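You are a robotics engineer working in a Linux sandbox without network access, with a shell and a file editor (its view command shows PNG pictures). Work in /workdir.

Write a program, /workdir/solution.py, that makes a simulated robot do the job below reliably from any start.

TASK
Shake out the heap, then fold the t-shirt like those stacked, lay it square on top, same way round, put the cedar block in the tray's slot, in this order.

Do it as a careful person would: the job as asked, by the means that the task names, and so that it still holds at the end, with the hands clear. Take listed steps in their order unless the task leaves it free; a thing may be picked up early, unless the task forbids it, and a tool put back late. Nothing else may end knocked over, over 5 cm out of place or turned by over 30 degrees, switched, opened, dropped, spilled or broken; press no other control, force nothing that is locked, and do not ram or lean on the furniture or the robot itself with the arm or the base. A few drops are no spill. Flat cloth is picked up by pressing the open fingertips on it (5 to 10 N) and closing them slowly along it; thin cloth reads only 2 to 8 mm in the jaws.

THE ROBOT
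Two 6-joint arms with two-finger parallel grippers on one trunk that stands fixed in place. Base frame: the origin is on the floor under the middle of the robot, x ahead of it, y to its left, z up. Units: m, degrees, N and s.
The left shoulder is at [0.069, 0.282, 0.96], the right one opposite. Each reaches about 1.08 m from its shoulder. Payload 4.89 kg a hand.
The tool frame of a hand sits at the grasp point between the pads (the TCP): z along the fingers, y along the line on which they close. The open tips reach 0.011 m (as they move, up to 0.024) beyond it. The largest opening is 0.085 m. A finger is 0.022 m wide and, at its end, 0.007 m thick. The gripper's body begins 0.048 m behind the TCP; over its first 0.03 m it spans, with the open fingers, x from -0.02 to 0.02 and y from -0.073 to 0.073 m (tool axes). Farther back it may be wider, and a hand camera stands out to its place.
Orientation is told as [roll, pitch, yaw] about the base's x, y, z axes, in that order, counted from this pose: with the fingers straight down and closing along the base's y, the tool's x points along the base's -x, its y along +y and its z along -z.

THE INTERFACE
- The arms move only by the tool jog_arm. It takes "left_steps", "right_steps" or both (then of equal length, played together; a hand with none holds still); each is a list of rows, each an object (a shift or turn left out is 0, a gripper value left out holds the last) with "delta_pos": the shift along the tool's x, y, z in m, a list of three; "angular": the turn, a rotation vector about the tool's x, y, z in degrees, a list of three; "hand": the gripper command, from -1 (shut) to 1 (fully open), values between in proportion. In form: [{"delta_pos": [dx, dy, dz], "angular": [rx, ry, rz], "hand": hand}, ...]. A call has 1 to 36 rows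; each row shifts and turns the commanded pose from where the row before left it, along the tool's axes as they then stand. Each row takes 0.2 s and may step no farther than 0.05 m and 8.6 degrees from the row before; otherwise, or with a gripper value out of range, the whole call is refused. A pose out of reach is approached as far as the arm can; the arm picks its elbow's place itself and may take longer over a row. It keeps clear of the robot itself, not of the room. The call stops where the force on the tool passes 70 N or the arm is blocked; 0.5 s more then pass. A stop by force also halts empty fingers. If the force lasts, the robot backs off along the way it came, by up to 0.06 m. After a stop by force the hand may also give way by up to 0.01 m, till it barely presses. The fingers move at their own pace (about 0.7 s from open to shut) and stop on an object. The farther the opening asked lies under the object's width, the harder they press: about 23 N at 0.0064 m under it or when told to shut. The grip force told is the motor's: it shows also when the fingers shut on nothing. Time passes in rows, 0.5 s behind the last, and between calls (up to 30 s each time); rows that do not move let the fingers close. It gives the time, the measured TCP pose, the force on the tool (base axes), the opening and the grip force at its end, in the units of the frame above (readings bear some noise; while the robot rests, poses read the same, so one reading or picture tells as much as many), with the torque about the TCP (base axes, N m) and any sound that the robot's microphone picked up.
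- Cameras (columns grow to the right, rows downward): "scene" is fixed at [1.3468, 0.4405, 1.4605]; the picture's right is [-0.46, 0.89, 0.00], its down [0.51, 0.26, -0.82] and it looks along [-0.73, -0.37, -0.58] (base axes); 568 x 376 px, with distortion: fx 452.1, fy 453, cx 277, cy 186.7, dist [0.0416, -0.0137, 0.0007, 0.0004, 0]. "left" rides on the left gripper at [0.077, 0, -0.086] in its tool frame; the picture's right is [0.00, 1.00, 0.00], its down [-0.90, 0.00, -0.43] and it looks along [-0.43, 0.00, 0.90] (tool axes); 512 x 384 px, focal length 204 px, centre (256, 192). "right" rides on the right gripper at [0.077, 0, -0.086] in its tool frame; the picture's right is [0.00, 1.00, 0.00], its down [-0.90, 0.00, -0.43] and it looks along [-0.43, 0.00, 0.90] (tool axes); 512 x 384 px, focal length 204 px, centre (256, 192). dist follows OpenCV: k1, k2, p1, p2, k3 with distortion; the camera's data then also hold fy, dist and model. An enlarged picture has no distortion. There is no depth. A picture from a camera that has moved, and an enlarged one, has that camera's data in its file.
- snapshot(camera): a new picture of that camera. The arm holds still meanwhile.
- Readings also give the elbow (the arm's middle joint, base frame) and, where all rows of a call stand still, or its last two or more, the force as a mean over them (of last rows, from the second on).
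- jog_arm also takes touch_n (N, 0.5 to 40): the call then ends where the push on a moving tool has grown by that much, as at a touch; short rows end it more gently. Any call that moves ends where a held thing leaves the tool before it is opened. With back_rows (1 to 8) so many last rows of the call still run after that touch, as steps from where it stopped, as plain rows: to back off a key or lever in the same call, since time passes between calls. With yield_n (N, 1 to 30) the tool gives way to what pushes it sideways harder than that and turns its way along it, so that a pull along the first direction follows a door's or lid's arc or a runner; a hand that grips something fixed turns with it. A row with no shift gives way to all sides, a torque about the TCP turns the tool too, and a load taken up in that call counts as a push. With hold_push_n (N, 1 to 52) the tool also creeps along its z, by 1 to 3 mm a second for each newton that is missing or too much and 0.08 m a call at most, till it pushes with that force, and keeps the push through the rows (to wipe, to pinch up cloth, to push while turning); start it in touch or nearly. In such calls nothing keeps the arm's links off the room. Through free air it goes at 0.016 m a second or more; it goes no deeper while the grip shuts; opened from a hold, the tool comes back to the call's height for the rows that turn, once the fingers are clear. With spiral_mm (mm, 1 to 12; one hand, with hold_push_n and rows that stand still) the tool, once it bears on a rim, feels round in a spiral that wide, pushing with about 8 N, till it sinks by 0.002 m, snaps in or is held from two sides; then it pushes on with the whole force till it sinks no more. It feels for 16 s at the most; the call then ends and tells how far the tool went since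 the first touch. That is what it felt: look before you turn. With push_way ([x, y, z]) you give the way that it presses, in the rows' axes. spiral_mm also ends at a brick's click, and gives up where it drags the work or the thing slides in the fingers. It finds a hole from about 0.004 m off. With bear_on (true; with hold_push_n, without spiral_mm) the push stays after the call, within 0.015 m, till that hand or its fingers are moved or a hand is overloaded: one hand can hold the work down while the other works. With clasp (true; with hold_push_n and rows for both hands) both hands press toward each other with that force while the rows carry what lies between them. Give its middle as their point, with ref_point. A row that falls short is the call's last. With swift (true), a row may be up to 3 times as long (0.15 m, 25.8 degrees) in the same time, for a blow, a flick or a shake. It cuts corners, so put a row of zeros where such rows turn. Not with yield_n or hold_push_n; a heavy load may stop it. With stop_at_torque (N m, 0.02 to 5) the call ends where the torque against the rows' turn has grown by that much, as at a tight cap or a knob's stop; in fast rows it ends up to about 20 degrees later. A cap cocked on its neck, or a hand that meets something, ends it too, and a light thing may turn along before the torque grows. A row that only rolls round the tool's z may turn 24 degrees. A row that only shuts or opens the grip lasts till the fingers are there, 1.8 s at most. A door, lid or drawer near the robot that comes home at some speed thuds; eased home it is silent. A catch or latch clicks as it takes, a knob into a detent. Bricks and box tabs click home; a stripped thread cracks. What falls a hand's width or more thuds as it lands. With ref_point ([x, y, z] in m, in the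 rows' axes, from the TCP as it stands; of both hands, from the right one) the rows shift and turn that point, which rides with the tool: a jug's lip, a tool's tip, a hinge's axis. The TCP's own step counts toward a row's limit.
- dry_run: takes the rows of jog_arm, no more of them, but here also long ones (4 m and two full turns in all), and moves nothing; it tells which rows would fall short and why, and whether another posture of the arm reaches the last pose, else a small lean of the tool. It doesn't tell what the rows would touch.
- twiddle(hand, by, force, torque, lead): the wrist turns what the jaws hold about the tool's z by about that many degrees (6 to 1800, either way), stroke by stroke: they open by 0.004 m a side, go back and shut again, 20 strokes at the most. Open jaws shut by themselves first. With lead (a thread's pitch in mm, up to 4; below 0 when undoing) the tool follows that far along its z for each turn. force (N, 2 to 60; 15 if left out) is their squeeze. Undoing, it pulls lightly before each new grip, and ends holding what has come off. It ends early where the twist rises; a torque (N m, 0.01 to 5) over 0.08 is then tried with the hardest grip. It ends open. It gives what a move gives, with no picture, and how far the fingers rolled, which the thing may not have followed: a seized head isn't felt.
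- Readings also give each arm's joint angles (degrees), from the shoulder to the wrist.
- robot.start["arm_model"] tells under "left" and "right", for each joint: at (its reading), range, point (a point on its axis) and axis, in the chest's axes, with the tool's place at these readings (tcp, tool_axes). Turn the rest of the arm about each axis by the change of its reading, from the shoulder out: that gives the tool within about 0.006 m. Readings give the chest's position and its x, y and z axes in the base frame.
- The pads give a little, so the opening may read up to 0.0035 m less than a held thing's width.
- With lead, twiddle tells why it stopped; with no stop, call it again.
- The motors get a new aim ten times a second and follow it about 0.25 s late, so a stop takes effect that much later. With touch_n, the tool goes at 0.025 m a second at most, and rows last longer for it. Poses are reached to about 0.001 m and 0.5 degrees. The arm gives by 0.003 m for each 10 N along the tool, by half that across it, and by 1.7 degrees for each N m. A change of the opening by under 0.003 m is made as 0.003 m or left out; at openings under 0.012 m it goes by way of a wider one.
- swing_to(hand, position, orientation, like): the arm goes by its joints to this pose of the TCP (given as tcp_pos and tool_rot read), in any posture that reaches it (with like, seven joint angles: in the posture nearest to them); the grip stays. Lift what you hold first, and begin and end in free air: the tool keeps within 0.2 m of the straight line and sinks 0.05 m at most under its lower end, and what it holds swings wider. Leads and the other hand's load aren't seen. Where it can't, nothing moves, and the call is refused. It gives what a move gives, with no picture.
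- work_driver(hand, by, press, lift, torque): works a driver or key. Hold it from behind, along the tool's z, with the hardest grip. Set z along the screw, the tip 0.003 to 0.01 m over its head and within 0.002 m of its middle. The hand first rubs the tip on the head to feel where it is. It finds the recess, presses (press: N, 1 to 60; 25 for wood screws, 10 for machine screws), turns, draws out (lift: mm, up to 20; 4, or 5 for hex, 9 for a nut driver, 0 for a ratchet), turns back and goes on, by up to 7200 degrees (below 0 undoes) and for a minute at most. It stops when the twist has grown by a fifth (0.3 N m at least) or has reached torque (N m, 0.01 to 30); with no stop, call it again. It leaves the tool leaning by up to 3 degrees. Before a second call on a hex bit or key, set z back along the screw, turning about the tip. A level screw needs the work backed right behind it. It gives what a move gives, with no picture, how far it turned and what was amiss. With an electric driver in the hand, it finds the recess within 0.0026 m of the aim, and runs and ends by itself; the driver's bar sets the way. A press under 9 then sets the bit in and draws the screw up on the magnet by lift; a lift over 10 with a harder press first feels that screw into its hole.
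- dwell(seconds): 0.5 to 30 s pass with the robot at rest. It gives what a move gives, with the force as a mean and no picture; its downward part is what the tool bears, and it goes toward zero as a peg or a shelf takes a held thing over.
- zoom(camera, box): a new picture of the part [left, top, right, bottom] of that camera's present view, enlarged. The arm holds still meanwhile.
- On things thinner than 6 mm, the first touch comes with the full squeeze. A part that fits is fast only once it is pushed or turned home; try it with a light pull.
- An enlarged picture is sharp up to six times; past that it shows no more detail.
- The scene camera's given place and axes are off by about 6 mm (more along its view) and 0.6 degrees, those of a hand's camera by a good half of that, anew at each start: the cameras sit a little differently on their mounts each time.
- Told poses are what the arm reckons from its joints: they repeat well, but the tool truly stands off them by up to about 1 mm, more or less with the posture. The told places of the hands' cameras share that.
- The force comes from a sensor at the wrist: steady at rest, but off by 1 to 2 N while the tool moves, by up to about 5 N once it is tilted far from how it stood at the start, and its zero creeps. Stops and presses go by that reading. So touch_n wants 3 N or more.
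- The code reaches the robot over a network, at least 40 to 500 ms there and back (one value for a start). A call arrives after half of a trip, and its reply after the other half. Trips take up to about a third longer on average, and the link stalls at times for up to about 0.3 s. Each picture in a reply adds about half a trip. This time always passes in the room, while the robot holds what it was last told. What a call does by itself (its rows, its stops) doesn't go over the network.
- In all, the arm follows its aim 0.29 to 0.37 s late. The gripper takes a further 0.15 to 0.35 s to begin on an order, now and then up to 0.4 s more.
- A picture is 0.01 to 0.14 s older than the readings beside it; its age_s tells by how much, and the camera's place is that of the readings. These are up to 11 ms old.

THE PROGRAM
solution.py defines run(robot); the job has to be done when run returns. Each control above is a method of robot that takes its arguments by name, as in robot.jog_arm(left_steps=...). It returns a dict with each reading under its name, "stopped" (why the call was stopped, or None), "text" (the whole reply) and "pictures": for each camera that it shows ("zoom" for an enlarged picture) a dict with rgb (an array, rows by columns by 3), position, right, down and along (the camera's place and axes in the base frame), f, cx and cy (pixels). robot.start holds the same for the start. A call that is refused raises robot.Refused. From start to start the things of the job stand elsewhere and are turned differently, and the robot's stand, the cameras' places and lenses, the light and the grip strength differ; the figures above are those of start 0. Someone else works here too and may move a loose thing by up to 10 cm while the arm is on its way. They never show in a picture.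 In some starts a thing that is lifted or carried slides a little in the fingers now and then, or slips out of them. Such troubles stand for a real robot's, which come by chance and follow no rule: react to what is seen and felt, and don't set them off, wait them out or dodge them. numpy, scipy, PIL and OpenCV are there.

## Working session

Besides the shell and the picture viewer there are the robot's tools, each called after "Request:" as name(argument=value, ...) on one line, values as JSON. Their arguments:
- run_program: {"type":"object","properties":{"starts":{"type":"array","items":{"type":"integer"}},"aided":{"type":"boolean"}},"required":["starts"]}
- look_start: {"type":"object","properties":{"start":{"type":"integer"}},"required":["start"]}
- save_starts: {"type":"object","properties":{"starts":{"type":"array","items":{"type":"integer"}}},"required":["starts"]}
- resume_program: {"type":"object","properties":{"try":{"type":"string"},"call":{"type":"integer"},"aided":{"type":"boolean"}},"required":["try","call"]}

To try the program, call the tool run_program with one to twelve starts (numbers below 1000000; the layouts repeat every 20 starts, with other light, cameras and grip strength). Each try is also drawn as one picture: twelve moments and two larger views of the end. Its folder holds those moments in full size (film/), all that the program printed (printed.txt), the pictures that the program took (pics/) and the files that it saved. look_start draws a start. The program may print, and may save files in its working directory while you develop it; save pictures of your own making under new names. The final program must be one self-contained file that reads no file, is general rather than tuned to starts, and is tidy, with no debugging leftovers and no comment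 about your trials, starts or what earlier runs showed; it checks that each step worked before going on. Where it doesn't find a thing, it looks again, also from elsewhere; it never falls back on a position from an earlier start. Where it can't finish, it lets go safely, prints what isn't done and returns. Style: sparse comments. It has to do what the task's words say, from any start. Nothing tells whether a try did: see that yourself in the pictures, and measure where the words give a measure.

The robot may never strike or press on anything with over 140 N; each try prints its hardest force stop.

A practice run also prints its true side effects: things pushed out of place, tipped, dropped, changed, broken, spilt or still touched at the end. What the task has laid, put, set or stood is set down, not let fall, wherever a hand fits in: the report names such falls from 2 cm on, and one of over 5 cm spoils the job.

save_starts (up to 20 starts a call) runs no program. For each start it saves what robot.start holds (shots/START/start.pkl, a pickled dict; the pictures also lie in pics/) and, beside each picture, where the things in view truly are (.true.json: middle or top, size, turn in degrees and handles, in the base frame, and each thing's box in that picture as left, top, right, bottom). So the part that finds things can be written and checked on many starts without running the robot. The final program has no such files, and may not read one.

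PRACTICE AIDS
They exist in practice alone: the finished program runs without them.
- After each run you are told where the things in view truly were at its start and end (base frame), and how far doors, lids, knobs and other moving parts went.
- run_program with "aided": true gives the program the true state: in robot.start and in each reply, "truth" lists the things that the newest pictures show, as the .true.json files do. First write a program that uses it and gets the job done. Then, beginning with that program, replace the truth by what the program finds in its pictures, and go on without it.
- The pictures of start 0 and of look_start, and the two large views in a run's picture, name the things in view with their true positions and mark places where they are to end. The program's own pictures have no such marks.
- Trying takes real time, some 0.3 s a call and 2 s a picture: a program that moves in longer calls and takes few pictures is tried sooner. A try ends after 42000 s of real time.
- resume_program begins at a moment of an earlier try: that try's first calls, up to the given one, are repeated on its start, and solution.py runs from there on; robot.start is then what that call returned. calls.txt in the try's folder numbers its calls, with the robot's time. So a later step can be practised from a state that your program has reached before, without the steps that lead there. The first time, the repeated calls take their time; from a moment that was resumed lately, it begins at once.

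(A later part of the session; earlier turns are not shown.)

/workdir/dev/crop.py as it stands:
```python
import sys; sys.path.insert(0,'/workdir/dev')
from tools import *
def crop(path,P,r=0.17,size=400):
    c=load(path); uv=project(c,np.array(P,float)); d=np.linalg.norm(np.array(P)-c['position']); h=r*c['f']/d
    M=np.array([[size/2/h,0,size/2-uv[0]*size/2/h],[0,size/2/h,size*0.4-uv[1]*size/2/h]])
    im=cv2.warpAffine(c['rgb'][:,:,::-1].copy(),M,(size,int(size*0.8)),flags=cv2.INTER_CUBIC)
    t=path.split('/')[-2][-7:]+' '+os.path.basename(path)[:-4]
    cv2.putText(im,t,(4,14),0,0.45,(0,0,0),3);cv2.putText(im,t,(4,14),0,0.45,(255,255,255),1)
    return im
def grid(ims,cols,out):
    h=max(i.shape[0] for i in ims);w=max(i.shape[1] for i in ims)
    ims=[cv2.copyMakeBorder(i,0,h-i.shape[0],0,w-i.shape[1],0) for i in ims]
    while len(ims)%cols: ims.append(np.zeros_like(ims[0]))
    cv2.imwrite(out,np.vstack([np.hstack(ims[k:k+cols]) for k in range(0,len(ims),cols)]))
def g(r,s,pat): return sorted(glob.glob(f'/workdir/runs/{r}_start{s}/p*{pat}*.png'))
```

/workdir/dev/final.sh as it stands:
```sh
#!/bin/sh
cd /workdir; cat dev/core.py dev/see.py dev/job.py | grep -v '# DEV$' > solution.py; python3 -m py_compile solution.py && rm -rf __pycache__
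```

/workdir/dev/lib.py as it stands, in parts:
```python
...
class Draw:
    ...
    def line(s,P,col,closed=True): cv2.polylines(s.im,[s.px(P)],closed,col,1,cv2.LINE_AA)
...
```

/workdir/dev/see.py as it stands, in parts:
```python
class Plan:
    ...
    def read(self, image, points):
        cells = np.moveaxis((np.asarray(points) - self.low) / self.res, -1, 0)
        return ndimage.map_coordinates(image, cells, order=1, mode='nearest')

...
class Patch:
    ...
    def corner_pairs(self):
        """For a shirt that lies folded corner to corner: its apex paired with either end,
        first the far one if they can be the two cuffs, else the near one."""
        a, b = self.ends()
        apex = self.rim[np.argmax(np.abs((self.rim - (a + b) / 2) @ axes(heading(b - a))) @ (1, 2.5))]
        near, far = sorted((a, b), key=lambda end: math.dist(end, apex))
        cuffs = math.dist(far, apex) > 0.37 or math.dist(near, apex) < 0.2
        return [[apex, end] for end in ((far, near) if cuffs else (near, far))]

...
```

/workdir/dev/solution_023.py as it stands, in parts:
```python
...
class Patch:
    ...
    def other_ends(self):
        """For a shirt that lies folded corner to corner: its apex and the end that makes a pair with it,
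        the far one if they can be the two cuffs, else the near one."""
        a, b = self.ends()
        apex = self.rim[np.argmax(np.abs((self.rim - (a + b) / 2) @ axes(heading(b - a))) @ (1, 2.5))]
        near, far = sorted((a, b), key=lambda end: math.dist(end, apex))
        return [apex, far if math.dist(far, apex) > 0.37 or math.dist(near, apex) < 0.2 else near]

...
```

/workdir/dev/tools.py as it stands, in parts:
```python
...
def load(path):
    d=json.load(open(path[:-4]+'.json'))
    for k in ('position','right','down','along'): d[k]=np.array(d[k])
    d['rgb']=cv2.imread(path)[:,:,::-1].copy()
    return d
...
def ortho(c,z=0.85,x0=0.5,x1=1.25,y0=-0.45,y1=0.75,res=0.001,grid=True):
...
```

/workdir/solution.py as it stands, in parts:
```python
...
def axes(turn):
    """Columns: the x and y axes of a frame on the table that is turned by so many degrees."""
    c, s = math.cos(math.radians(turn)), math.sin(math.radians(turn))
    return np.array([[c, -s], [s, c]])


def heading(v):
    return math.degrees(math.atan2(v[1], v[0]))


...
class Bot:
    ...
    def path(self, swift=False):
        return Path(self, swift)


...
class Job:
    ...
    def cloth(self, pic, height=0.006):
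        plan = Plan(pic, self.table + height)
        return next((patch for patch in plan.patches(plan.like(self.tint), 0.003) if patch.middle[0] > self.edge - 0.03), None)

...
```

View /workdir/dev/a.png

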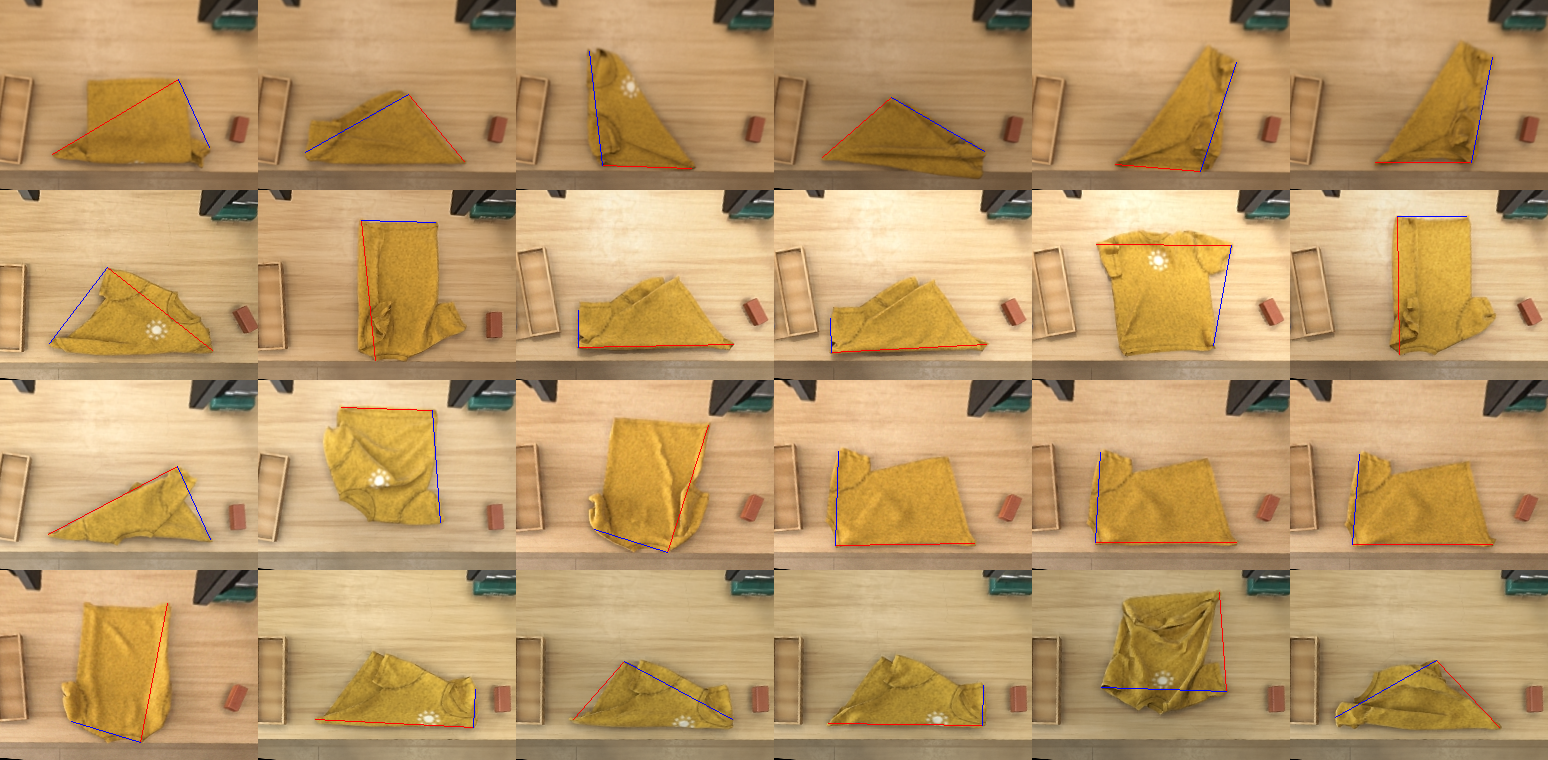

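```bash
cd /workdir/dev && python3 - <<'EOF'
s=open('see.py').read()
a='''        apex = self.rim[np.argmax(np.abs((self.rim - (a + b) / 2) @ axes(heading(b - a))) @ (1, 2.5))]
'''
b='''        apart = np.minimum(np.linalg.norm(self.rim - a, axis=1), np.linalg.norm(self.rim - b, axis=1)) > 0.16
        apex = self.rim[np.argmax(np.abs((self.rim - (a + b) / 2) @ axes(heading(b - a))) @ (1, 2.5) * apart)]
'''
assert s.count(a)==1; open('see.py','w').write(s.replace(a,b))
EOF
./final.sh; python3 - <<'EOF'
import sys,pickle,math,importlib.util
sys.path.insert(0,'/workdir/dev')
from crop import *
def L(n,p):
    sp=importlib.util.spec_from_file_location(n,p); S=importlib.util.module_from_spec(sp); sp.loader.exec_module(S); return S
O,N=L('o','/workdir/dev/solution_023.py'),L('n','/workdir/solution.py')
st=dict(pickle.load(open('/tmp/states2.pkl','rb'))); jo,jn=O.Job(None),N.Job(None); ims=[]; res=0.0028
for r in pickle.load(open('/tmp/new.pkl','rb')):
    if r[1]!='ends': continue
    jo.tint=jn.tint=st[r[0]]; c=load(r[0]); a=jo.cloth(c).other_ends(); b=jn.cloth(c).corner_pairs()
    if not np.allclose(a,b[0]):
        im=ortho(c,0.856,0.55,1.08,-0.3,0.42,res,False)
        for pr,col in zip(b+[a],((0,0,255),(255,0,0),(0,0,0))): cv2.line(im,*[(int((0.42-y)/res),int((1.08-x)/res)) for x,y in pr],col,1)
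        ims.append(im)
grid(ims[:24],6,'/workdir/dev/a.png'); print(len(ims))
EOF
```

```text
10
```

View /workdir/dev/a.png

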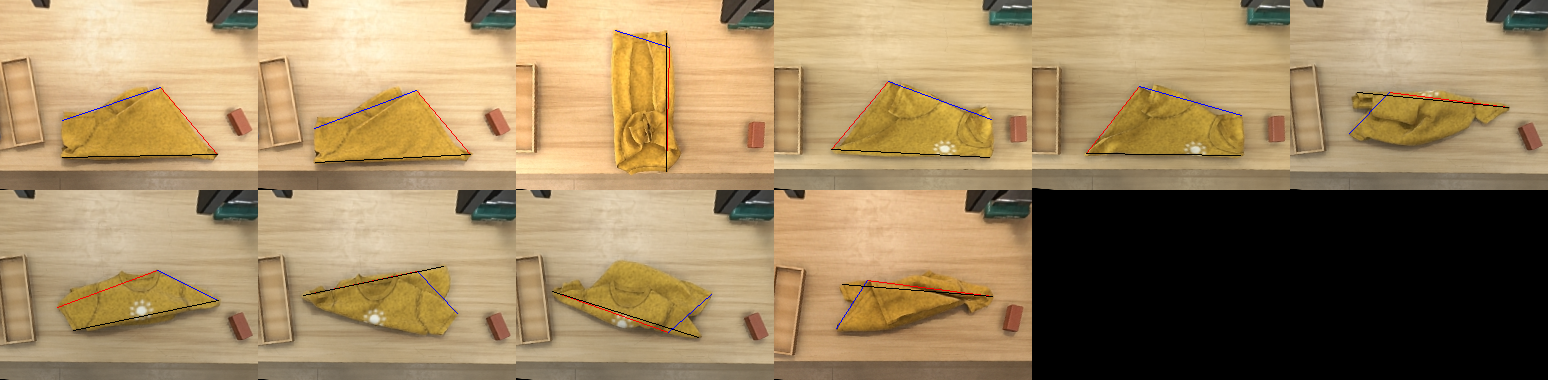

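```bash
cd /workdir && cp solution.py dev/solution_025.py && grep -cE '\.snap\(|\.zoom\(|DEV|Dev|open\(|pickle|truth' solution.py; df -h /workdir | tail -1
```

```text
0
/dev/vda        252G  3.8G   78G   5% /
```

Request:
run_program(starts=[4013,4119,4215,4300,4402,4506,4607,4711,4809,4912,5004,5117], aided=false)

```text
start 4013: the program ran to its end; ended at 248 s after 140 calls; force stops 0; side effects: none; picture: runs/025_start4013/film.png
truly, at the start (base frame, m): yellow t-shirt middle [0.821, 0.065, 0.887], its own corners (two of the hem, then the upper outer ends) [[0.888, 0.097, 0.854], [0.819, 0.099, 0.852], [0.757, 0.137, 0.855], [0.856, -0.025, 0.855]], the middle of its top edge [0.758, 0.02, 0.859], 18% lying open; cedar block middle [0.713, -0.249, 0.86], turned -88.0 degrees; tray's slot top [0.76, 0.393, 0.858], turned -89.0 degrees
truly, at the end (base frame, m): yellow t-shirt middle [0.755, 0.541, 0.931], its own corners (two of the hem, then the upper outer ends) [[0.84, 0.582, 0.93], [0.83, 0.444, 0.926], [0.784, 0.566, 0.924], [0.774, 0.577, 0.938]], the middle of its top edge [0.862, 0.535, 0.915], 30% lying open; cedar block middle [0.764, 0.389, 0.868], turned -89.0 degrees; tray's slot top [0.76, 0.391, 0.858], turned -89.0 degrees; eyelet press lever middle [1.045, -0.23, 1.149], turned to -0.0 degrees (shut 0.0, open 50.0)
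truly, parts that move: eyelet press lever turns from 0 (shut) to 50 (open) degrees: -0 at the start, -0 to -0 on the way, -0 at the end; work table second drawer slides from 0 (shut) to 296 (open) mm: 0 at the start, 0 to 0 on the way, 0 at the end; work table third drawer slides from 0 (shut) to 296 (open) mm: 0 at the start, 0 to 0 on the way, 0 at the end; eyelet press ram slides from 0 (shut) to 22 (open) mm: -0 at the start, -0 to -0 on the way, -0 at the end; label printer power switch turns from -7 (shut) to 7 (open) degrees: -7 at the start, -7 to -7 on the way, -7 at the end; label printer lid turns from 0 (shut) to 100 (open) degrees: -0 at the start, -0 to -0 on the way, -0 at the end; heat press heat dial turns from 0 (shut) to 180 (open) degrees: 0 at the start, 0 to 0 on the way, 0 at the end
Gripping again: a hand got no good hold of the cloth
The t-shirt is on the pile and the cedar block in the slot.

start 4119: the program ran to its end; ended at 290 s after 143 calls; force stops 0; side effects: none; picture: runs/025_start4119/film.png
truly, at the start (base frame, m): yellow t-shirt middle [0.819, 0.076, 0.887], its own corners (two of the hem, then the upper outer ends) [[0.752, 0.043, 0.854], [0.821, 0.041, 0.852], [0.883, 0.003, 0.855], [0.784, 0.165, 0.855]], the middle of its top edge [0.882, 0.12, 0.859], 18% lying open; cedar block middle [0.728, -0.238, 0.86], turned -114.0 degrees; tray's slot top [0.782, 0.395, 0.858], turned -85.0 degrees; folded green t-shirt middle [0.769, 0.545, 0.909], turned -85.0 degrees; wooden tray middle [0.772, 0.503, 0.859], turned -85.0 degrees; folded white t-shirt middle [0.77, 0.553, 0.888], turned -84.0 degrees; folded blue t-shirt middle [0.765, 0.546, 0.868], turned -86.0 degrees
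truly, at the end (base frame, m): yellow t-shirt middle [0.758, 0.542, 0.934], its own corners (two of the hem, then the upper outer ends) [[0.842, 0.589, 0.924], [0.84, 0.483, 0.922], [0.792, 0.495, 0.938], [0.749, 0.56, 0.924]], the middle of its top edge [0.859, 0.552, 0.921], 27% lying open; cedar block middle [0.783, 0.398, 0.868], turned -84.0 degrees; tray's slot top [0.78, 0.397, 0.858], turned -84.0 degrees; eyelet press lever middle [1.045, -0.23, 1.149], turned to -0.0 degrees (shut 0.0, open 50.0)
truly, parts that move: eyelet press lever turns from 0 (shut) to 50 (open) degrees: -0 at the start, -0 to -0 on the way, -0 at the end; work table second drawer slides from 0 (shut) to 296 (open) mm: 0 at the start, 0 to 0 on the way, 0 at the end; work table third drawer slides from 0 (shut) to 296 (open) mm: 0 at the start, 0 to 0 on the way, 0 at the end; eyelet press ram slides from 0 (shut) to 22 (open) mm: -0 at the start, -0 to -0 on the way, -0 at the end; label printer power switch turns from -7 (shut) to 7 (open) degrees: -7 at the start, -7 to -7 on the way, -7 at the end; label printer print button slides from 0 (shut) to 2 (open) mm: -0 at the start, -0 to -0 on the way, -0 at the end; label printer lid turns from 0 (shut) to 100 (open) degrees: -0 at the start, -0 to -0 on the way, -0 at the end; heat press heat dial turns from 0 (shut) to 180 (open) degrees: 0 at the start, 0 to 0 on the way, 0 at the end
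The t-shirt is on the pile and the cedar block in the slot.

start 4215: the program ran to its end; ended at 238 s after 126 calls; force stops 0; side effects: none; picture: runs/025_start4215/film.png
truly, at the start (base frame, m): yellow t-shirt middle [0.819, 0.076, 0.887], its own corners (two of the hem, then the upper outer ends) [[0.752, 0.043, 0.854], [0.821, 0.041, 0.852], [0.883, 0.003, 0.855], [0.784, 0.165, 0.855]], the middle of its top edge [0.882, 0.12, 0.859], 18% lying open; cedar block middle [0.699, -0.245, 0.86], turned -86.0 degrees; tray's slot top [0.754, 0.391, 0.858], turned -99.0 degrees
truly, at the end (base frame, m): yellow t-shirt middle [0.774, 0.542, 0.933], its own corners (two of the hem, then the upper outer ends) [[0.879, 0.586, 0.922], [0.852, 0.47, 0.925], [0.786, 0.54, 0.924], [0.797, 0.589, 0.928]], the middle of its top edge [0.868, 0.523, 0.921], 28% lying open; cedar block middle [0.756, 0.394, 0.868], turned -100.0 degrees; tray's slot top [0.757, 0.39, 0.858], turned -100.0 degrees; eyelet press lever middle [1.045, -0.23, 1.149], turned to -0.0 degrees (shut 0.0, open 50.0)
truly, parts that move: eyelet press lever turns from 0 (shut) to 50 (open) degrees: -0 at the start, -0 to -0 on the way, -0 at the end; work table third drawer slides from 0 (shut) to 296 (open) mm: 0 at the start, 0 to 0 on the way, 0 at the end; work table second drawer slides from 0 (shut) to 296 (open) mm: 0 at the start, 0 to 0 on the way, 0 at the end; eyelet press ram slides from 0 (shut) to 22 (open) mm: -0 at the start, -0 to -0 on the way, -0 at the end; label printer power switch turns from -7 (shut) to 7 (open) degrees: -7 at the start, -7 to -7 on the way, -7 at the end; label printer lid turns from 0 (shut) to 100 (open) degrees: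 -0 at the start, -0 to -0 on the way, -0 at the end; heat press heat dial turns from 0 (shut) to 180 (open) degrees: 0 at the start, 0 to 0 on the way, 0 at the end
The t-shirt is on the pile and the cedar block in the slot.

start 4300: the program ran to its end; ended at 317 s after 145 calls; force stops 0; side effects: none; picture: runs/025_start4300/film.png
truly, at the start (base frame, m): yellow t-shirt middle [0.821, 0.065, 0.887], its own corners (two of the hem, then the upper outer ends) [[0.888, 0.097, 0.854], [0.819, 0.099, 0.852], [0.757, 0.137, 0.855], [0.856, -0.025, 0.855]], the middle of its top edge [0.758, 0.02, 0.859], 18% lying open; cedar block middle [0.726, -0.266, 0.86], turned -108.0 degrees; tray's slot top [0.772, 0.398, 0.858], turned -94.0 degrees
truly, at the end (base frame, m): yellow t-shirt middle [0.767, 0.543, 0.932], its own corners (two of the hem, then the upper outer ends) [[0.871, 0.577, 0.93], [0.839, 0.511, 0.932], [0.808, 0.548, 0.924], [0.818, 0.551, 0.933]], the middle of its top edge [0.864, 0.537, 0.928], 28% lying open; cedar block middle [0.771, 0.395, 0.868], turned -94.0 degrees; tray's slot top [0.775, 0.394, 0.858], turned -94.0 degrees; eyelet press lever middle [1.045, -0.23, 1.149], turned to -0.0 degrees (shut 0.0, open 50.0)
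truly, parts that move: eyelet press lever turns from 0 (shut) to 50 (open) degrees: -0 at the start, -0 to -0 on the way, -0 at the end; work table second drawer slides from 0 (shut) to 296 (open) mm: 0 at the start, 0 to 0 on the way, 0 at the end; work table third drawer slides from 0 (shut) to 296 (open) mm: 0 at the start, 0 to 0 on the way, 0 at the end; eyelet press ram slides from 0 (shut) to 22 (open) mm: -0 at the start, -0 to -0 on the way, -0 at the end; label printer power switch turns from -7 (shut) to 7 (open) degrees: -7 at the start, -7 to -7 on the way, -7 at the end; label printer lid turns from 0 (shut) to 100 (open) degrees: -0 at the start, -0 to -0 on the way, -0 at the end; heat press heat dial turns from 0 (shut) to 180 (open) degrees: 0 at the start, 0 to 0 on the way, 0 at the end
Gripping again: a hand got no good hold of the cloth
Gripping again: a hand got no good hold of the cloth
The t-shirt is on the pile and the cedar block in the slot.

start 4402: the program ran to its end; ended at 260 s after 132 calls; force stops 0; side effects: none; picture: runs/025_start4402/film.png
truly, at the start (base frame, m): yellow t-shirt middle [0.821, 0.065, 0.887], its own corners (two of the hem, then the upper outer ends) [[0.888, 0.097, 0.854], [0.819, 0.099, 0.852], [0.757, 0.137, 0.855], [0.856, -0.025, 0.855]], the middle of its top edge [0.758, 0.02, 0.859], 18% lying open; cedar block middle [0.709, -0.27, 0.86], turned -120.0 degrees; tray's slot top [0.768, 0.395, 0.858], turned -92.0 degrees
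truly, at the end (base frame, m): yellow t-shirt middle [0.76, 0.545, 0.933], its own corners (two of the hem, then the upper outer ends) [[0.854, 0.58, 0.929], [0.854, 0.509, 0.926], [0.778, 0.544, 0.931], [0.772, 0.571, 0.93]], the middle of its top edge [0.862, 0.542, 0.923], 27% lying open; cedar block middle [0.769, 0.399, 0.868], turned -92.0 degrees; tray's slot top [0.77, 0.399, 0.858], turned -92.0 degrees; eyelet press lever middle [1.045, -0.23, 1.149], turned to -0.0 degrees (shut 0.0, open 50.0)
truly, parts that move: eyelet press lever turns from 0 (shut) to 50 (open) degrees: -0 at the start, -0 to -0 on the way, -0 at the end; work table second drawer slides from 0 (shut) to 296 (open) mm: 0 at the start, 0 to 0 on the way, 0 at the end; work table third drawer slides from 0 (shut) to 296 (open) mm: 0 at the start, 0 to 0 on the way, 0 at the end; eyelet press ram slides from 0 (shut) to 22 (open) mm: -0 at the start, -0 to -0 on the way, -0 at the end; label printer print button slides from 0 (shut) to 2 (open) mm: -0 at the start, -0 to -0 on the way, -0 at the end; label printer power switch turns from -7 (shut) to 7 (open) degrees: -7 at the start, -7 to -7 on the way, -7 at the end; parcel scale tare button slides from 0 (shut) to 2 (open) mm: -0 at the start, -0 to -0 on the way, -0 at the end; label printer lid turns from 0 (shut) to 100 (open) degrees: -0 at the start, -0 to -0 on the way, -0 at the end
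The t-shirt is on the pile and the cedar block in the slot.

start 4506: the program ran to its end; ended at 344 s after 172 calls; force stops 0; side effects: none; picture: runs/025_start4506/film.png
truly, at the start (base frame, m): yellow t-shirt middle [0.821, 0.065, 0.887], its own corners (two of the hem, then the upper outer ends) [[0.888, 0.097, 0.854], [0.819, 0.099, 0.852], [0.757, 0.137, 0.855], [0.856, -0.025, 0.855]], the middle of its top edge [0.758, 0.02, 0.859], 18% lying open; cedar block middle [0.737, -0.242, 0.86], turned -62.0 degrees; tray's slot top [0.793, 0.362, 0.858], turned -80.0 degrees; folded green t-shirt middle [0.767, 0.511, 0.909], turned -80.0 degrees; eyelet press lever middle [1.045, -0.23, 1.149], turned to -0.0 degrees (shut 0.0, open 50.0)
truly, at the end (base frame, m): yellow t-shirt middle [0.758, 0.515, 0.934], its own corners (two of the hem, then the upper outer ends) [[0.808, 0.616, 0.913], [0.839, 0.447, 0.925], [0.778, 0.53, 0.924], [0.781, 0.549, 0.924]], the middle of its top edge [0.86, 0.534, 0.918], 30% lying open; cedar block middle [0.794, 0.358, 0.868], turned -79.0 degrees; tray's slot top [0.791, 0.361, 0.858], turned -79.0 degrees; eyelet press lever middle [1.045, -0.23, 1.149], turned to -0.0 degrees (shut 0.0, open 50.0)
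truly, parts that move: eyelet press lever turns from 0 (shut) to 50 (open) degrees: -0 at the start, -0 to -0 on the way, -0 at the end; work table second drawer slides from 0 (shut) to 296 (open) mm: 0 at the start, 0 to 0 on the way, 0 at the end; work table third drawer slides from 0 (shut) to 296 (open) mm: 0 at the start, 0 to 0 on the way, 0 at the end; eyelet press ram slides from 0 (shut) to 22 (open) mm: -0 at the start, -0 to -0 on the way, -0 at the end; label printer power switch turns from -7 (shut) to 7 (open) degrees: -7 at the start, -7 to -7 on the way, -7 at the end; heat press heat dial turns from 0 (shut) to 180 (open) degrees: 0 at the start, 0 to 0 on the way, 0 at the end; label printer lid turns from 0 (shut) to 100 (open) degrees: -0 at the start, -0 to -0 on the way, -0 at the end
Spreading the t-shirt again: a point is out of reach
The t-shirt is on the pile and the cedar block in the slot.

start 4607: the program ran to its end; ended at 364 s after 161 calls; force stops 0; side effects: none; picture: runs/025_start4607/film.png
truly, at the start (base frame, m): yellow t-shirt middle [0.819, 0.076, 0.887], its own corners (two of the hem, then the upper outer ends) [[0.752, 0.043, 0.854], [0.821, 0.041, 0.852], [0.883, 0.003, 0.855], [0.784, 0.165, 0.855]], the middle of its top edge [0.882, 0.12, 0.859], 18% lying open; cedar block middle [0.713, -0.248, 0.86], turned -107.0 degrees; tray's slot top [0.767, 0.395, 0.858], turned -92.0 degrees
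truly, at the end (base frame, m): yellow t-shirt middle [0.757, 0.551, 0.935], its own corners (two of the hem, then the upper outer ends) [[0.837, 0.603, 0.924], [0.822, 0.528, 0.941], [0.79, 0.497, 0.929], [0.765, 0.562, 0.933]], the middle of its top edge [0.86, 0.536, 0.922], 28% lying open; cedar block middle [0.763, 0.399, 0.868], turned -92.0 degrees; tray's slot top [0.765, 0.4, 0.858], turned -92.0 degrees; eyelet press lever middle [1.045, -0.23, 1.149], turned to -0.0 degrees (shut 0.0, open 50.0)
truly, parts that move: eyelet press lever turns from 0 (shut) to 50 (open) degrees: -0 at the start, -0 to -0 on the way, -0 at the end; work table third drawer slides from 0 (shut) to 296 (open) mm: 0 at the start, 0 to 0 on the way, 0 at the end; work table second drawer slides from 0 (shut) to 296 (open) mm: 0 at the start, 0 to 0 on the way, 0 at the end; eyelet press ram slides from 0 (shut) to 22 (open) mm: -0 at the start, -0 to -0 on the way, -0 at the end; label printer power switch turns from -7 (shut) to 7 (open) degrees: -7 at the start, -7 to -7 on the way, -7 at the end; heat press heat dial turns from 0 (shut) to 180 (open) degrees: 0 at the start, 0 to 0 on the way, 0 at the end; work table fourth drawer slides from 0 (shut) to 296 (open) mm: 0 at the start, 0 to 0 on the way, 0 at the end; label printer lid turns from 0 (shut) to 100 (open) degrees: -0 at the start, -0 to -0 on the way, -0 at the end
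The t-shirt is on the pile and the cedar block in the slot.

start 4711: the program ran to its end; ended at 483 s after 226 calls; force stops 0; side effects: none; picture: runs/025_start4711/film.png
truly, at the start (base frame, m): yellow t-shirt middle [0.821, 0.065, 0.887], its own corners (two of the hem, then the upper outer ends) [[0.888, 0.097, 0.854], [0.819, 0.099, 0.852], [0.757, 0.137, 0.855], [0.856, -0.025, 0.855]], the middle of its top edge [0.758, 0.02, 0.859], 18% lying open; cedar block middle [0.715, -0.269, 0.86], turned -93.0 degrees; tray's slot top [0.767, 0.356, 0.858], turned -87.0 degrees
truly, at the end (base frame, m): yellow t-shirt middle [0.748, 0.504, 0.933], its own corners (two of the hem, then the upper outer ends) [[0.834, 0.55, 0.925], [0.821, 0.477, 0.937], [0.778, 0.513, 0.924], [0.763, 0.495, 0.93]], the middle of its top edge [0.845, 0.497, 0.921], 28% lying open; cedar block middle [0.763, 0.357, 0.868], turned -87.0 degrees; tray's slot top [0.764, 0.356, 0.858], turned -87.0 degrees; eyelet press lever middle [1.045, -0.23, 1.149], turned to -0.0 degrees (shut 0.0, open 50.0)
truly, parts that move: eyelet press lever turns from 0 (shut) to 50 (open) degrees: -0 at the start, -0 to -0 on the way, -0 at the end; work table second drawer slides from 0 (shut) to 296 (open) mm: 0 at the start, 0 to 0 on the way, 0 at the end; work table third drawer slides from 0 (shut) to 296 (open) mm: 0 at the start, 0 to 0 on the way, 0 at the end; eyelet press ram slides from 0 (shut) to 22 (open) mm: -0 at the start, -0 to -0 on the way, -0 at the end; label printer power switch turns from -7 (shut) to 7 (open) degrees: -7 at the start, -7 to -7 on the way, -7 at the end; label printer lid turns from 0 (shut) to 100 (open) degrees: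 -0 at the start, -0 to -0 on the way, -0 at the end; heat press heat dial turns from 0 (shut) to 180 (open) degrees: 0 at the start, 0 to 0 on the way, 0 at the end
Gripping again: a hand got no good hold of the cloth
Gripping again: a hand got no good hold of the cloth
Spreading the t-shirt again: a hand got no good hold of the cloth
Gripping again: a hand got no good hold of the cloth
Gripping again: a hand got no good hold of the cloth
Spreading the t-shirt again: a hand got no good hold of the cloth
Spreading the t-shirt again: a point is out of reach
Spreading the t-shirt again: a point is out of reach
The t-shirt is on the pile and the cedar block in the slot.

start 4809: the program ran to its end; ended at 360 s after 149 calls; force stops 0; side effects: none; picture: runs/025_start4809/film.png
truly, at the start (base frame, m): yellow t-shirt middle [0.821, 0.065, 0.887], its own corners (two of the hem, then the upper outer ends) [[0.888, 0.097, 0.854], [0.819, 0.099, 0.852], [0.757, 0.137, 0.855], [0.856, -0.025, 0.855]], the middle of its top edge [0.758, 0.02, 0.859], 18% lying open; cedar block middle [0.706, -0.246, 0.86], turned -94.0 degrees; tray's slot top [0.78, 0.398, 0.858], turned -91.0 degrees
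truly, at the end (base frame, m): yellow t-shirt middle [0.773, 0.555, 0.933], its own corners (two of the hem, then the upper outer ends) [[0.863, 0.627, 0.923], [0.854, 0.51, 0.925], [0.814, 0.544, 0.926], [0.794, 0.554, 0.939]], the middle of its top edge [0.876, 0.554, 0.92], 29% lying open; cedar block middle [0.78, 0.4, 0.868], turned -90.0 degrees; tray's slot top [0.779, 0.4, 0.858], turned -90.0 degrees; eyelet press lever middle [1.045, -0.23, 1.149], turned to -0.0 degrees (shut 0.0, open 50.0)
truly, parts that move: eyelet press lever turns from 0 (shut) to 50 (open) degrees: -0 at the start, -0 to -0 on the way, -0 at the end; work table second drawer slides from 0 (shut) to 296 (open) mm: 0 at the start, 0 to 0 on the way, 0 at the end; work table third drawer slides from 0 (shut) to 296 (open) mm: 0 at the start, 0 to 0 on the way, 0 at the end; eyelet press ram slides from 0 (shut) to 22 (open) mm: -0 at the start, -0 to -0 on the way, -0 at the end; label printer power switch turns from -7 (shut) to 7 (open) degrees: -7 at the start, -7 to -7 on the way, -7 at the end; heat press heat dial turns from 0 (shut) to 180 (open) degrees: 0 at the start, 0 to 0 on the way, 0 at the end; label printer lid turns from 0 (shut) to 100 (open) degrees: -0 at the start, -0 to -0 on the way, -0 at the end
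The t-shirt is on the pile and the cedar block in the slot.

start 4912: the program ran to its end; ended at 266 s after 131 calls; force stops 0; side effects: none; picture: runs/025_start4912/film.png
truly, at the start (base frame, m): yellow t-shirt middle [0.819, 0.076, 0.887], its own corners (two of the hem, then the upper outer ends) [[0.752, 0.043, 0.854], [0.821, 0.041, 0.852], [0.883, 0.003, 0.855], [0.784, 0.165, 0.855]], the middle of its top edge [0.882, 0.12, 0.859], 18% lying open; cedar block middle [0.708, -0.229, 0.86], turned -93.0 degrees; tray's slot top [0.755, 0.37, 0.858], turned -87.0 degrees; folded green t-shirt middle [0.747, 0.52, 0.909], turned -87.0 degrees; folded white t-shirt middle [0.748, 0.528, 0.888], turned -85.0 degrees; wooden tray middle [0.749, 0.479, 0.859], turned -87.0 degrees; folded blue t-shirt middle [0.743, 0.52, 0.868], turned -88.0 degrees
truly, at the end (base frame, m): yellow t-shirt middle [0.737, 0.518, 0.933], its own corners (two of the hem, then the upper outer ends) [[0.826, 0.559, 0.924], [0.832, 0.471, 0.924], [0.753, 0.467, 0.928], [0.764, 0.52, 0.924]], the middle of its top edge [0.833, 0.526, 0.921], 28% lying open; cedar block middle [0.748, 0.362, 0.868], turned -89.0 degrees; tray's slot top [0.759, 0.363, 0.858], turned -88.0 degrees; eyelet press lever middle [1.045, -0.23, 1.149], turned to -0.0 degrees (shut 0.0, open 50.0)
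truly, parts that move: eyelet press lever turns from 0 (shut) to 50 (open) degrees: -0 at the start, -0 to -0 on the way, -0 at the end; work table second drawer slides from 0 (shut) to 296 (open) mm: 0 at the start, 0 to 0 on the way, 0 at the end; work table third drawer slides from 0 (shut) to 296 (open) mm: 0 at the start, 0 to 0 on the way, 0 at the end; eyelet press ram slides from 0 (shut) to 22 (open) mm: -0 at the start, -0 to -0 on the way, -0 at the end; label printer power switch turns from -7 (shut) to 7 (open) degrees: -7 at the start, -7 to -7 on the way, -7 at the end; label printer lid turns from 0 (shut) to 100 (open) degrees: -0 at the start, -0 to -0 on the way, -0 at the end; heat press heat dial turns from 0 (shut) to 180 (open) degrees: 0 at the start, 0 to 0 on the way, 0 at the end
The t-shirt is on the pile and the cedar block in the slot.

start 5004: the program ran to its end; ended at 281 s after 130 calls; force stops 0; side effects: none; picture: runs/025_start5004/film.png
truly, at the start (base frame, m): yellow t-shirt middle [0.821, 0.065, 0.887], its own corners (two of the hem, then the upper outer ends) [[0.888, 0.097, 0.854], [0.819, 0.099, 0.852], [0.757, 0.137, 0.855], [0.856, -0.025, 0.855]], the middle of its top edge [0.758, 0.02, 0.859], 18% lying open; cedar block middle [0.721, -0.262, 0.86], turned -61.0 degrees; tray's slot top [0.752, 0.392, 0.858], turned -92.0 degrees; folded green t-shirt middle [0.758, 0.543, 0.909], turned -92.0 degrees; wooden tray middle [0.756, 0.501, 0.859], turned -92.0 degrees; folded white t-shirt middle [0.76, 0.548, 0.888], turned -91.0 degrees; folded blue t-shirt middle [0.754, 0.542, 0.868], turned -93.0 degrees
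truly, at the end (base frame, m): yellow t-shirt middle [0.757, 0.538, 0.933], its own corners (two of the hem, then the upper outer ends) [[0.835, 0.587, 0.927], [0.822, 0.497, 0.931], [0.781, 0.512, 0.932], [0.783, 0.571, 0.924]], the middle of its top edge [0.863, 0.515, 0.915], 30% lying open; cedar block middle [0.756, 0.396, 0.868], turned -92.0 degrees; tray's slot top [0.754, 0.395, 0.858], turned -93.0 degrees; eyelet press lever middle [1.045, -0.23, 1.149], turned to -0.0 degrees (shut 0.0, open 50.0)
truly, parts that move: eyelet press lever turns from 0 (shut) to 50 (open) degrees: -0 at the start, -0 to -0 on the way, -0 at the end; work table second drawer slides from 0 (shut) to 296 (open) mm: 0 at the start, 0 to 0 on the way, 0 at the end; work table third drawer slides from 0 (shut) to 296 (open) mm: 0 at the start, 0 to 0 on the way, 0 at the end; eyelet press ram slides from 0 (shut) to 22 (open) mm: -0 at the start, -0 to -0 on the way, -0 at the end; label printer print button slides from 0 (shut) to 2 (open) mm: -0 at the start, -0 to -0 on the way, -0 at the end; label printer power switch turns from -7 (shut) to 7 (open) degrees: -7 at the start, -7 to -7 on the way, -7 at the end; parcel scale tare button slides from 0 (shut) to 2 (open) mm: -0 at the start, -0 to -0 on the way, -0 at the end; label printer lid turns from 0 (shut) to 100 (open) degrees: -0 at the start, -0 to -0 on the way, -0 at the end
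The t-shirt is on the pile and the cedar block in the slot.

start 5117: the program ran to its end; ended at 273 s after 130 calls; force stops 0; side effects: none; picture: runs/025_start5117/film.png
truly, at the start (base frame, m): yellow t-shirt middle [0.819, 0.076, 0.887], its own corners (two of the hem, then the upper outer ends) [[0.752, 0.043, 0.854], [0.821, 0.041, 0.852], [0.883, 0.003, 0.855], [0.784, 0.165, 0.855]], the middle of its top edge [0.882, 0.12, 0.859], 18% lying open; cedar block middle [0.716, -0.232, 0.86], turned -67.0 degrees; tray's slot top [0.752, 0.391, 0.858], turned -100.0 degrees
truly, at the end (base frame, m): yellow t-shirt middle [0.771, 0.536, 0.932], its own corners (two of the hem, then the upper outer ends) [[0.866, 0.561, 0.926], [0.844, 0.492, 0.929], [0.774, 0.512, 0.927], [0.779, 0.543, 0.935]], the middle of its top edge [0.869, 0.515, 0.92], 28% lying open; cedar block middle [0.752, 0.392, 0.868], turned -100.0 degrees; tray's slot top [0.751, 0.391, 0.858], turned -100.0 degrees; eyelet press lever middle [1.045, -0.23, 1.149], turned to -0.0 degrees (shut 0.0, open 50.0)
truly, parts that move: eyelet press lever turns from 0 (shut) to 50 (open) degrees: -0 at the start, -0 to -0 on the way, -0 at the end; work table second drawer slides from 0 (shut) to 296 (open) mm: 0 at the start, 0 to 0 on the way, 0 at the end; work table third drawer slides from 0 (shut) to 296 (open) mm: 0 at the start, 0 to 0 on the way, 0 at the end; eyelet press ram slides from 0 (shut) to 22 (open) mm: -0 at the start, -0 to -0 on the way, -0 at the end; label printer power switch turns from -7 (shut) to 7 (open) degrees: -7 at the start, -7 to -7 on the way, -7 at the end; label printer lid turns from 0 (shut) to 100 (open) degrees: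 -0 at the start, -0 to -0 on the way, -0 at the end; heat press heat dial turns from 0 (shut) to 180 (open) degrees: 0 at the start, 0 to 0 on the way, 0 at the end
The t-shirt is on the pile and the cedar block in the slot.
```

```bash
cd /workdir/dev && python3 v9.py $(for s in 4013 4119 4215 4300 4402 4506 4607 4711 4809 4912 5004 5117; do echo 025:$s; done); cat v9.py; ls /workdir
```

```text
4013 pile [184. 167.] shirt [194. 188.] edges near/right/far/left mm [  3. -16.  11.   3.] turn 4.0 stick out 6
4119 pile [181. 165.] shirt [186. 164.] edges near/right/far/left mm [-1. -5.  5. -6.] turn 0.5 stick out 4
4215 pile [185. 168.] shirt [190. 180.] edges near/right/far/left mm [-6. -7. -1.  4.] turn 1.0 stick out 5
4300 pile [182. 165.] shirt [187. 185.] edges near/right/far/left mm [-11. -11.  -6.   7.] turn -4.5 stick out 8
4402 pile [178. 162.] shirt [186. 167.] edges near/right/far/left mm [-8. -6. -1. -2.] turn 3.5 stick out 6
4506 pile [183. 167.] shirt [194. 188.] edges near/right/far/left mm [-0. -6. 10. 17.] turn 1.5 stick out 8
4607 pile [182. 166.] shirt [189. 165.] edges near/right/far/left mm [-8.  1.  1.  0.] turn -1.0 stick out 6
4711 pile [184. 167.] shirt [190. 183.] edges near/right/far/left mm [-4. -9.  1.  5.] turn -0.5 stick out 6
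4809 pile [184. 168.] shirt [197. 186.] edges near/right/far/left mm [-4. -6.  6. 12.] turn 3.5 stick out 7
4912 pile [189. 173.] shirt [198. 192.] edges near/right/far/left mm [-15.  -5.  -9.  16.] turn 5.0 stick out 5
5004 pile [180. 164.] shirt [190. 183.] edges near/right/far/left mm [ -0. -14.  10.   5.] turn -3.0 stick out 7
5117 pile [183. 167.] shirt [189. 176.] edges near/right/far/left mm [-3. -8.  4.  1.] turn -2.0 stick out 2
from crop import *
import sys, importlib.util
sp=importlib.util.spec_from_file_location('s','/workdir/solution.py'); S=importlib.util.module_from_spec(sp); sp.loader.exec_module(S)
def biggest(m):
    m=cv2.morphologyEx(m.astype(np.uint8),cv2.MORPH_OPEN,np.ones((3,3)))
    c=max(cv2.findContours(m,cv2.RETR_EXTERNAL,cv2.CHAIN_APPROX_NONE)[0],key=cv2.contourArea); return c
ims=[];side=[]
for a in sys.argv[1:]:
    r,s=a.split(':'); fs=sorted(glob.glob(f'/workdir/runs/{r}_start{s}/pics/*_left.png')); cs=[load(f) for f in fs]
    ks=[i for i in range(2,len(cs)) if abs(cs[i]['position'][1]-cs[i-1]['position'][1]-0.26)<0.025 and cs[i]['position'][2]<1.27 and cs[i-1]['position'][2]<1.27]
    k=ks[-1]-1
    j=max(i for i in range(k) if cs[i]['position'][2]<1.27 and cs[i]['position'][1]>0.25)
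    P=(cs[k]['position'][0]+0.035,cs[k]['position'][1]-0.003)
    lo,hi=(P[0]-0.2,P[1]-0.2),(P[0]+0.2,P[1]+0.2)
    first=S.Plan(cs[1],0.85); near=first.seen&(first.xy[...,0]>0.6)&(first.xy[...,0]<1.0)
    th=first.patches(near&(np.linalg.norm(first.tint,axis=-1)>0.3),0.012); heap=min(th[:3],key=lambda t:abs(t.middle[1])); pile=next(t for t in th if t is not heap)
    pb=S.Plan(cs[j],0.912); b=pb.patches(pb.like(pile.tint),0.015)[0]
    pa=S.Plan(cs[k],0.932); t=pa.patches(pa.like(heap.tint),0.01)[0]
    mb,sb,tb=b.box(); ma,sa,ta=t.box(); F=S.axes(tb)
    rb=(b.rim-mb)@F; ra=(t.rim-mb)@F; lb,hb=np.percentile(rb,[10,90],axis=0); la,ha=np.percentile(ra,[10,90],axis=0)
    own=(t.rim-ma)@S.axes(ta)
    print(s,'pile',np.round(sb*1000),'shirt',np.round(sa*1000),'edges near/right/far/left mm',np.round(np.r_[la-lb,ha-hb]*1000),'turn',round(ta-tb,1),'stick out',round(1000*(np.abs(own)-sa/2).max()))
    res=0.00105; h=0.14
    im=ortho(cs[k],0.932,mb[0]-h,mb[0]+h,mb[1]-h,mb[1]+h,res,False)
    q=mb+np.array([(lb[0],lb[1]),(lb[0],hb[1]),(hb[0],hb[1]),(hb[0],lb[1])])@F.T
    cv2.polylines(im,[np.int32(np.c_[(mb[1]+h-q[:,1])/res,(mb[0]+h-q[:,0])/res])],True,(255,0,0),1)
    cv2.putText(im,s,(4,16),0,0.55,(255,0,0),2); ims.append(im)
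    l=cs[-1]; c=(l['position'][0]+0.05,l['position'][1]+0.07)
    im=ortho(cs[-2],0.89,c[0]-0.17,c[0]+0.17,c[1]-0.17,c[1]+0.17,0.00127,False); ims.append(im)
grid(ims,6,'/workdir/dev/a.png')
dev
pics
runs
shots
solution.py
start0
```

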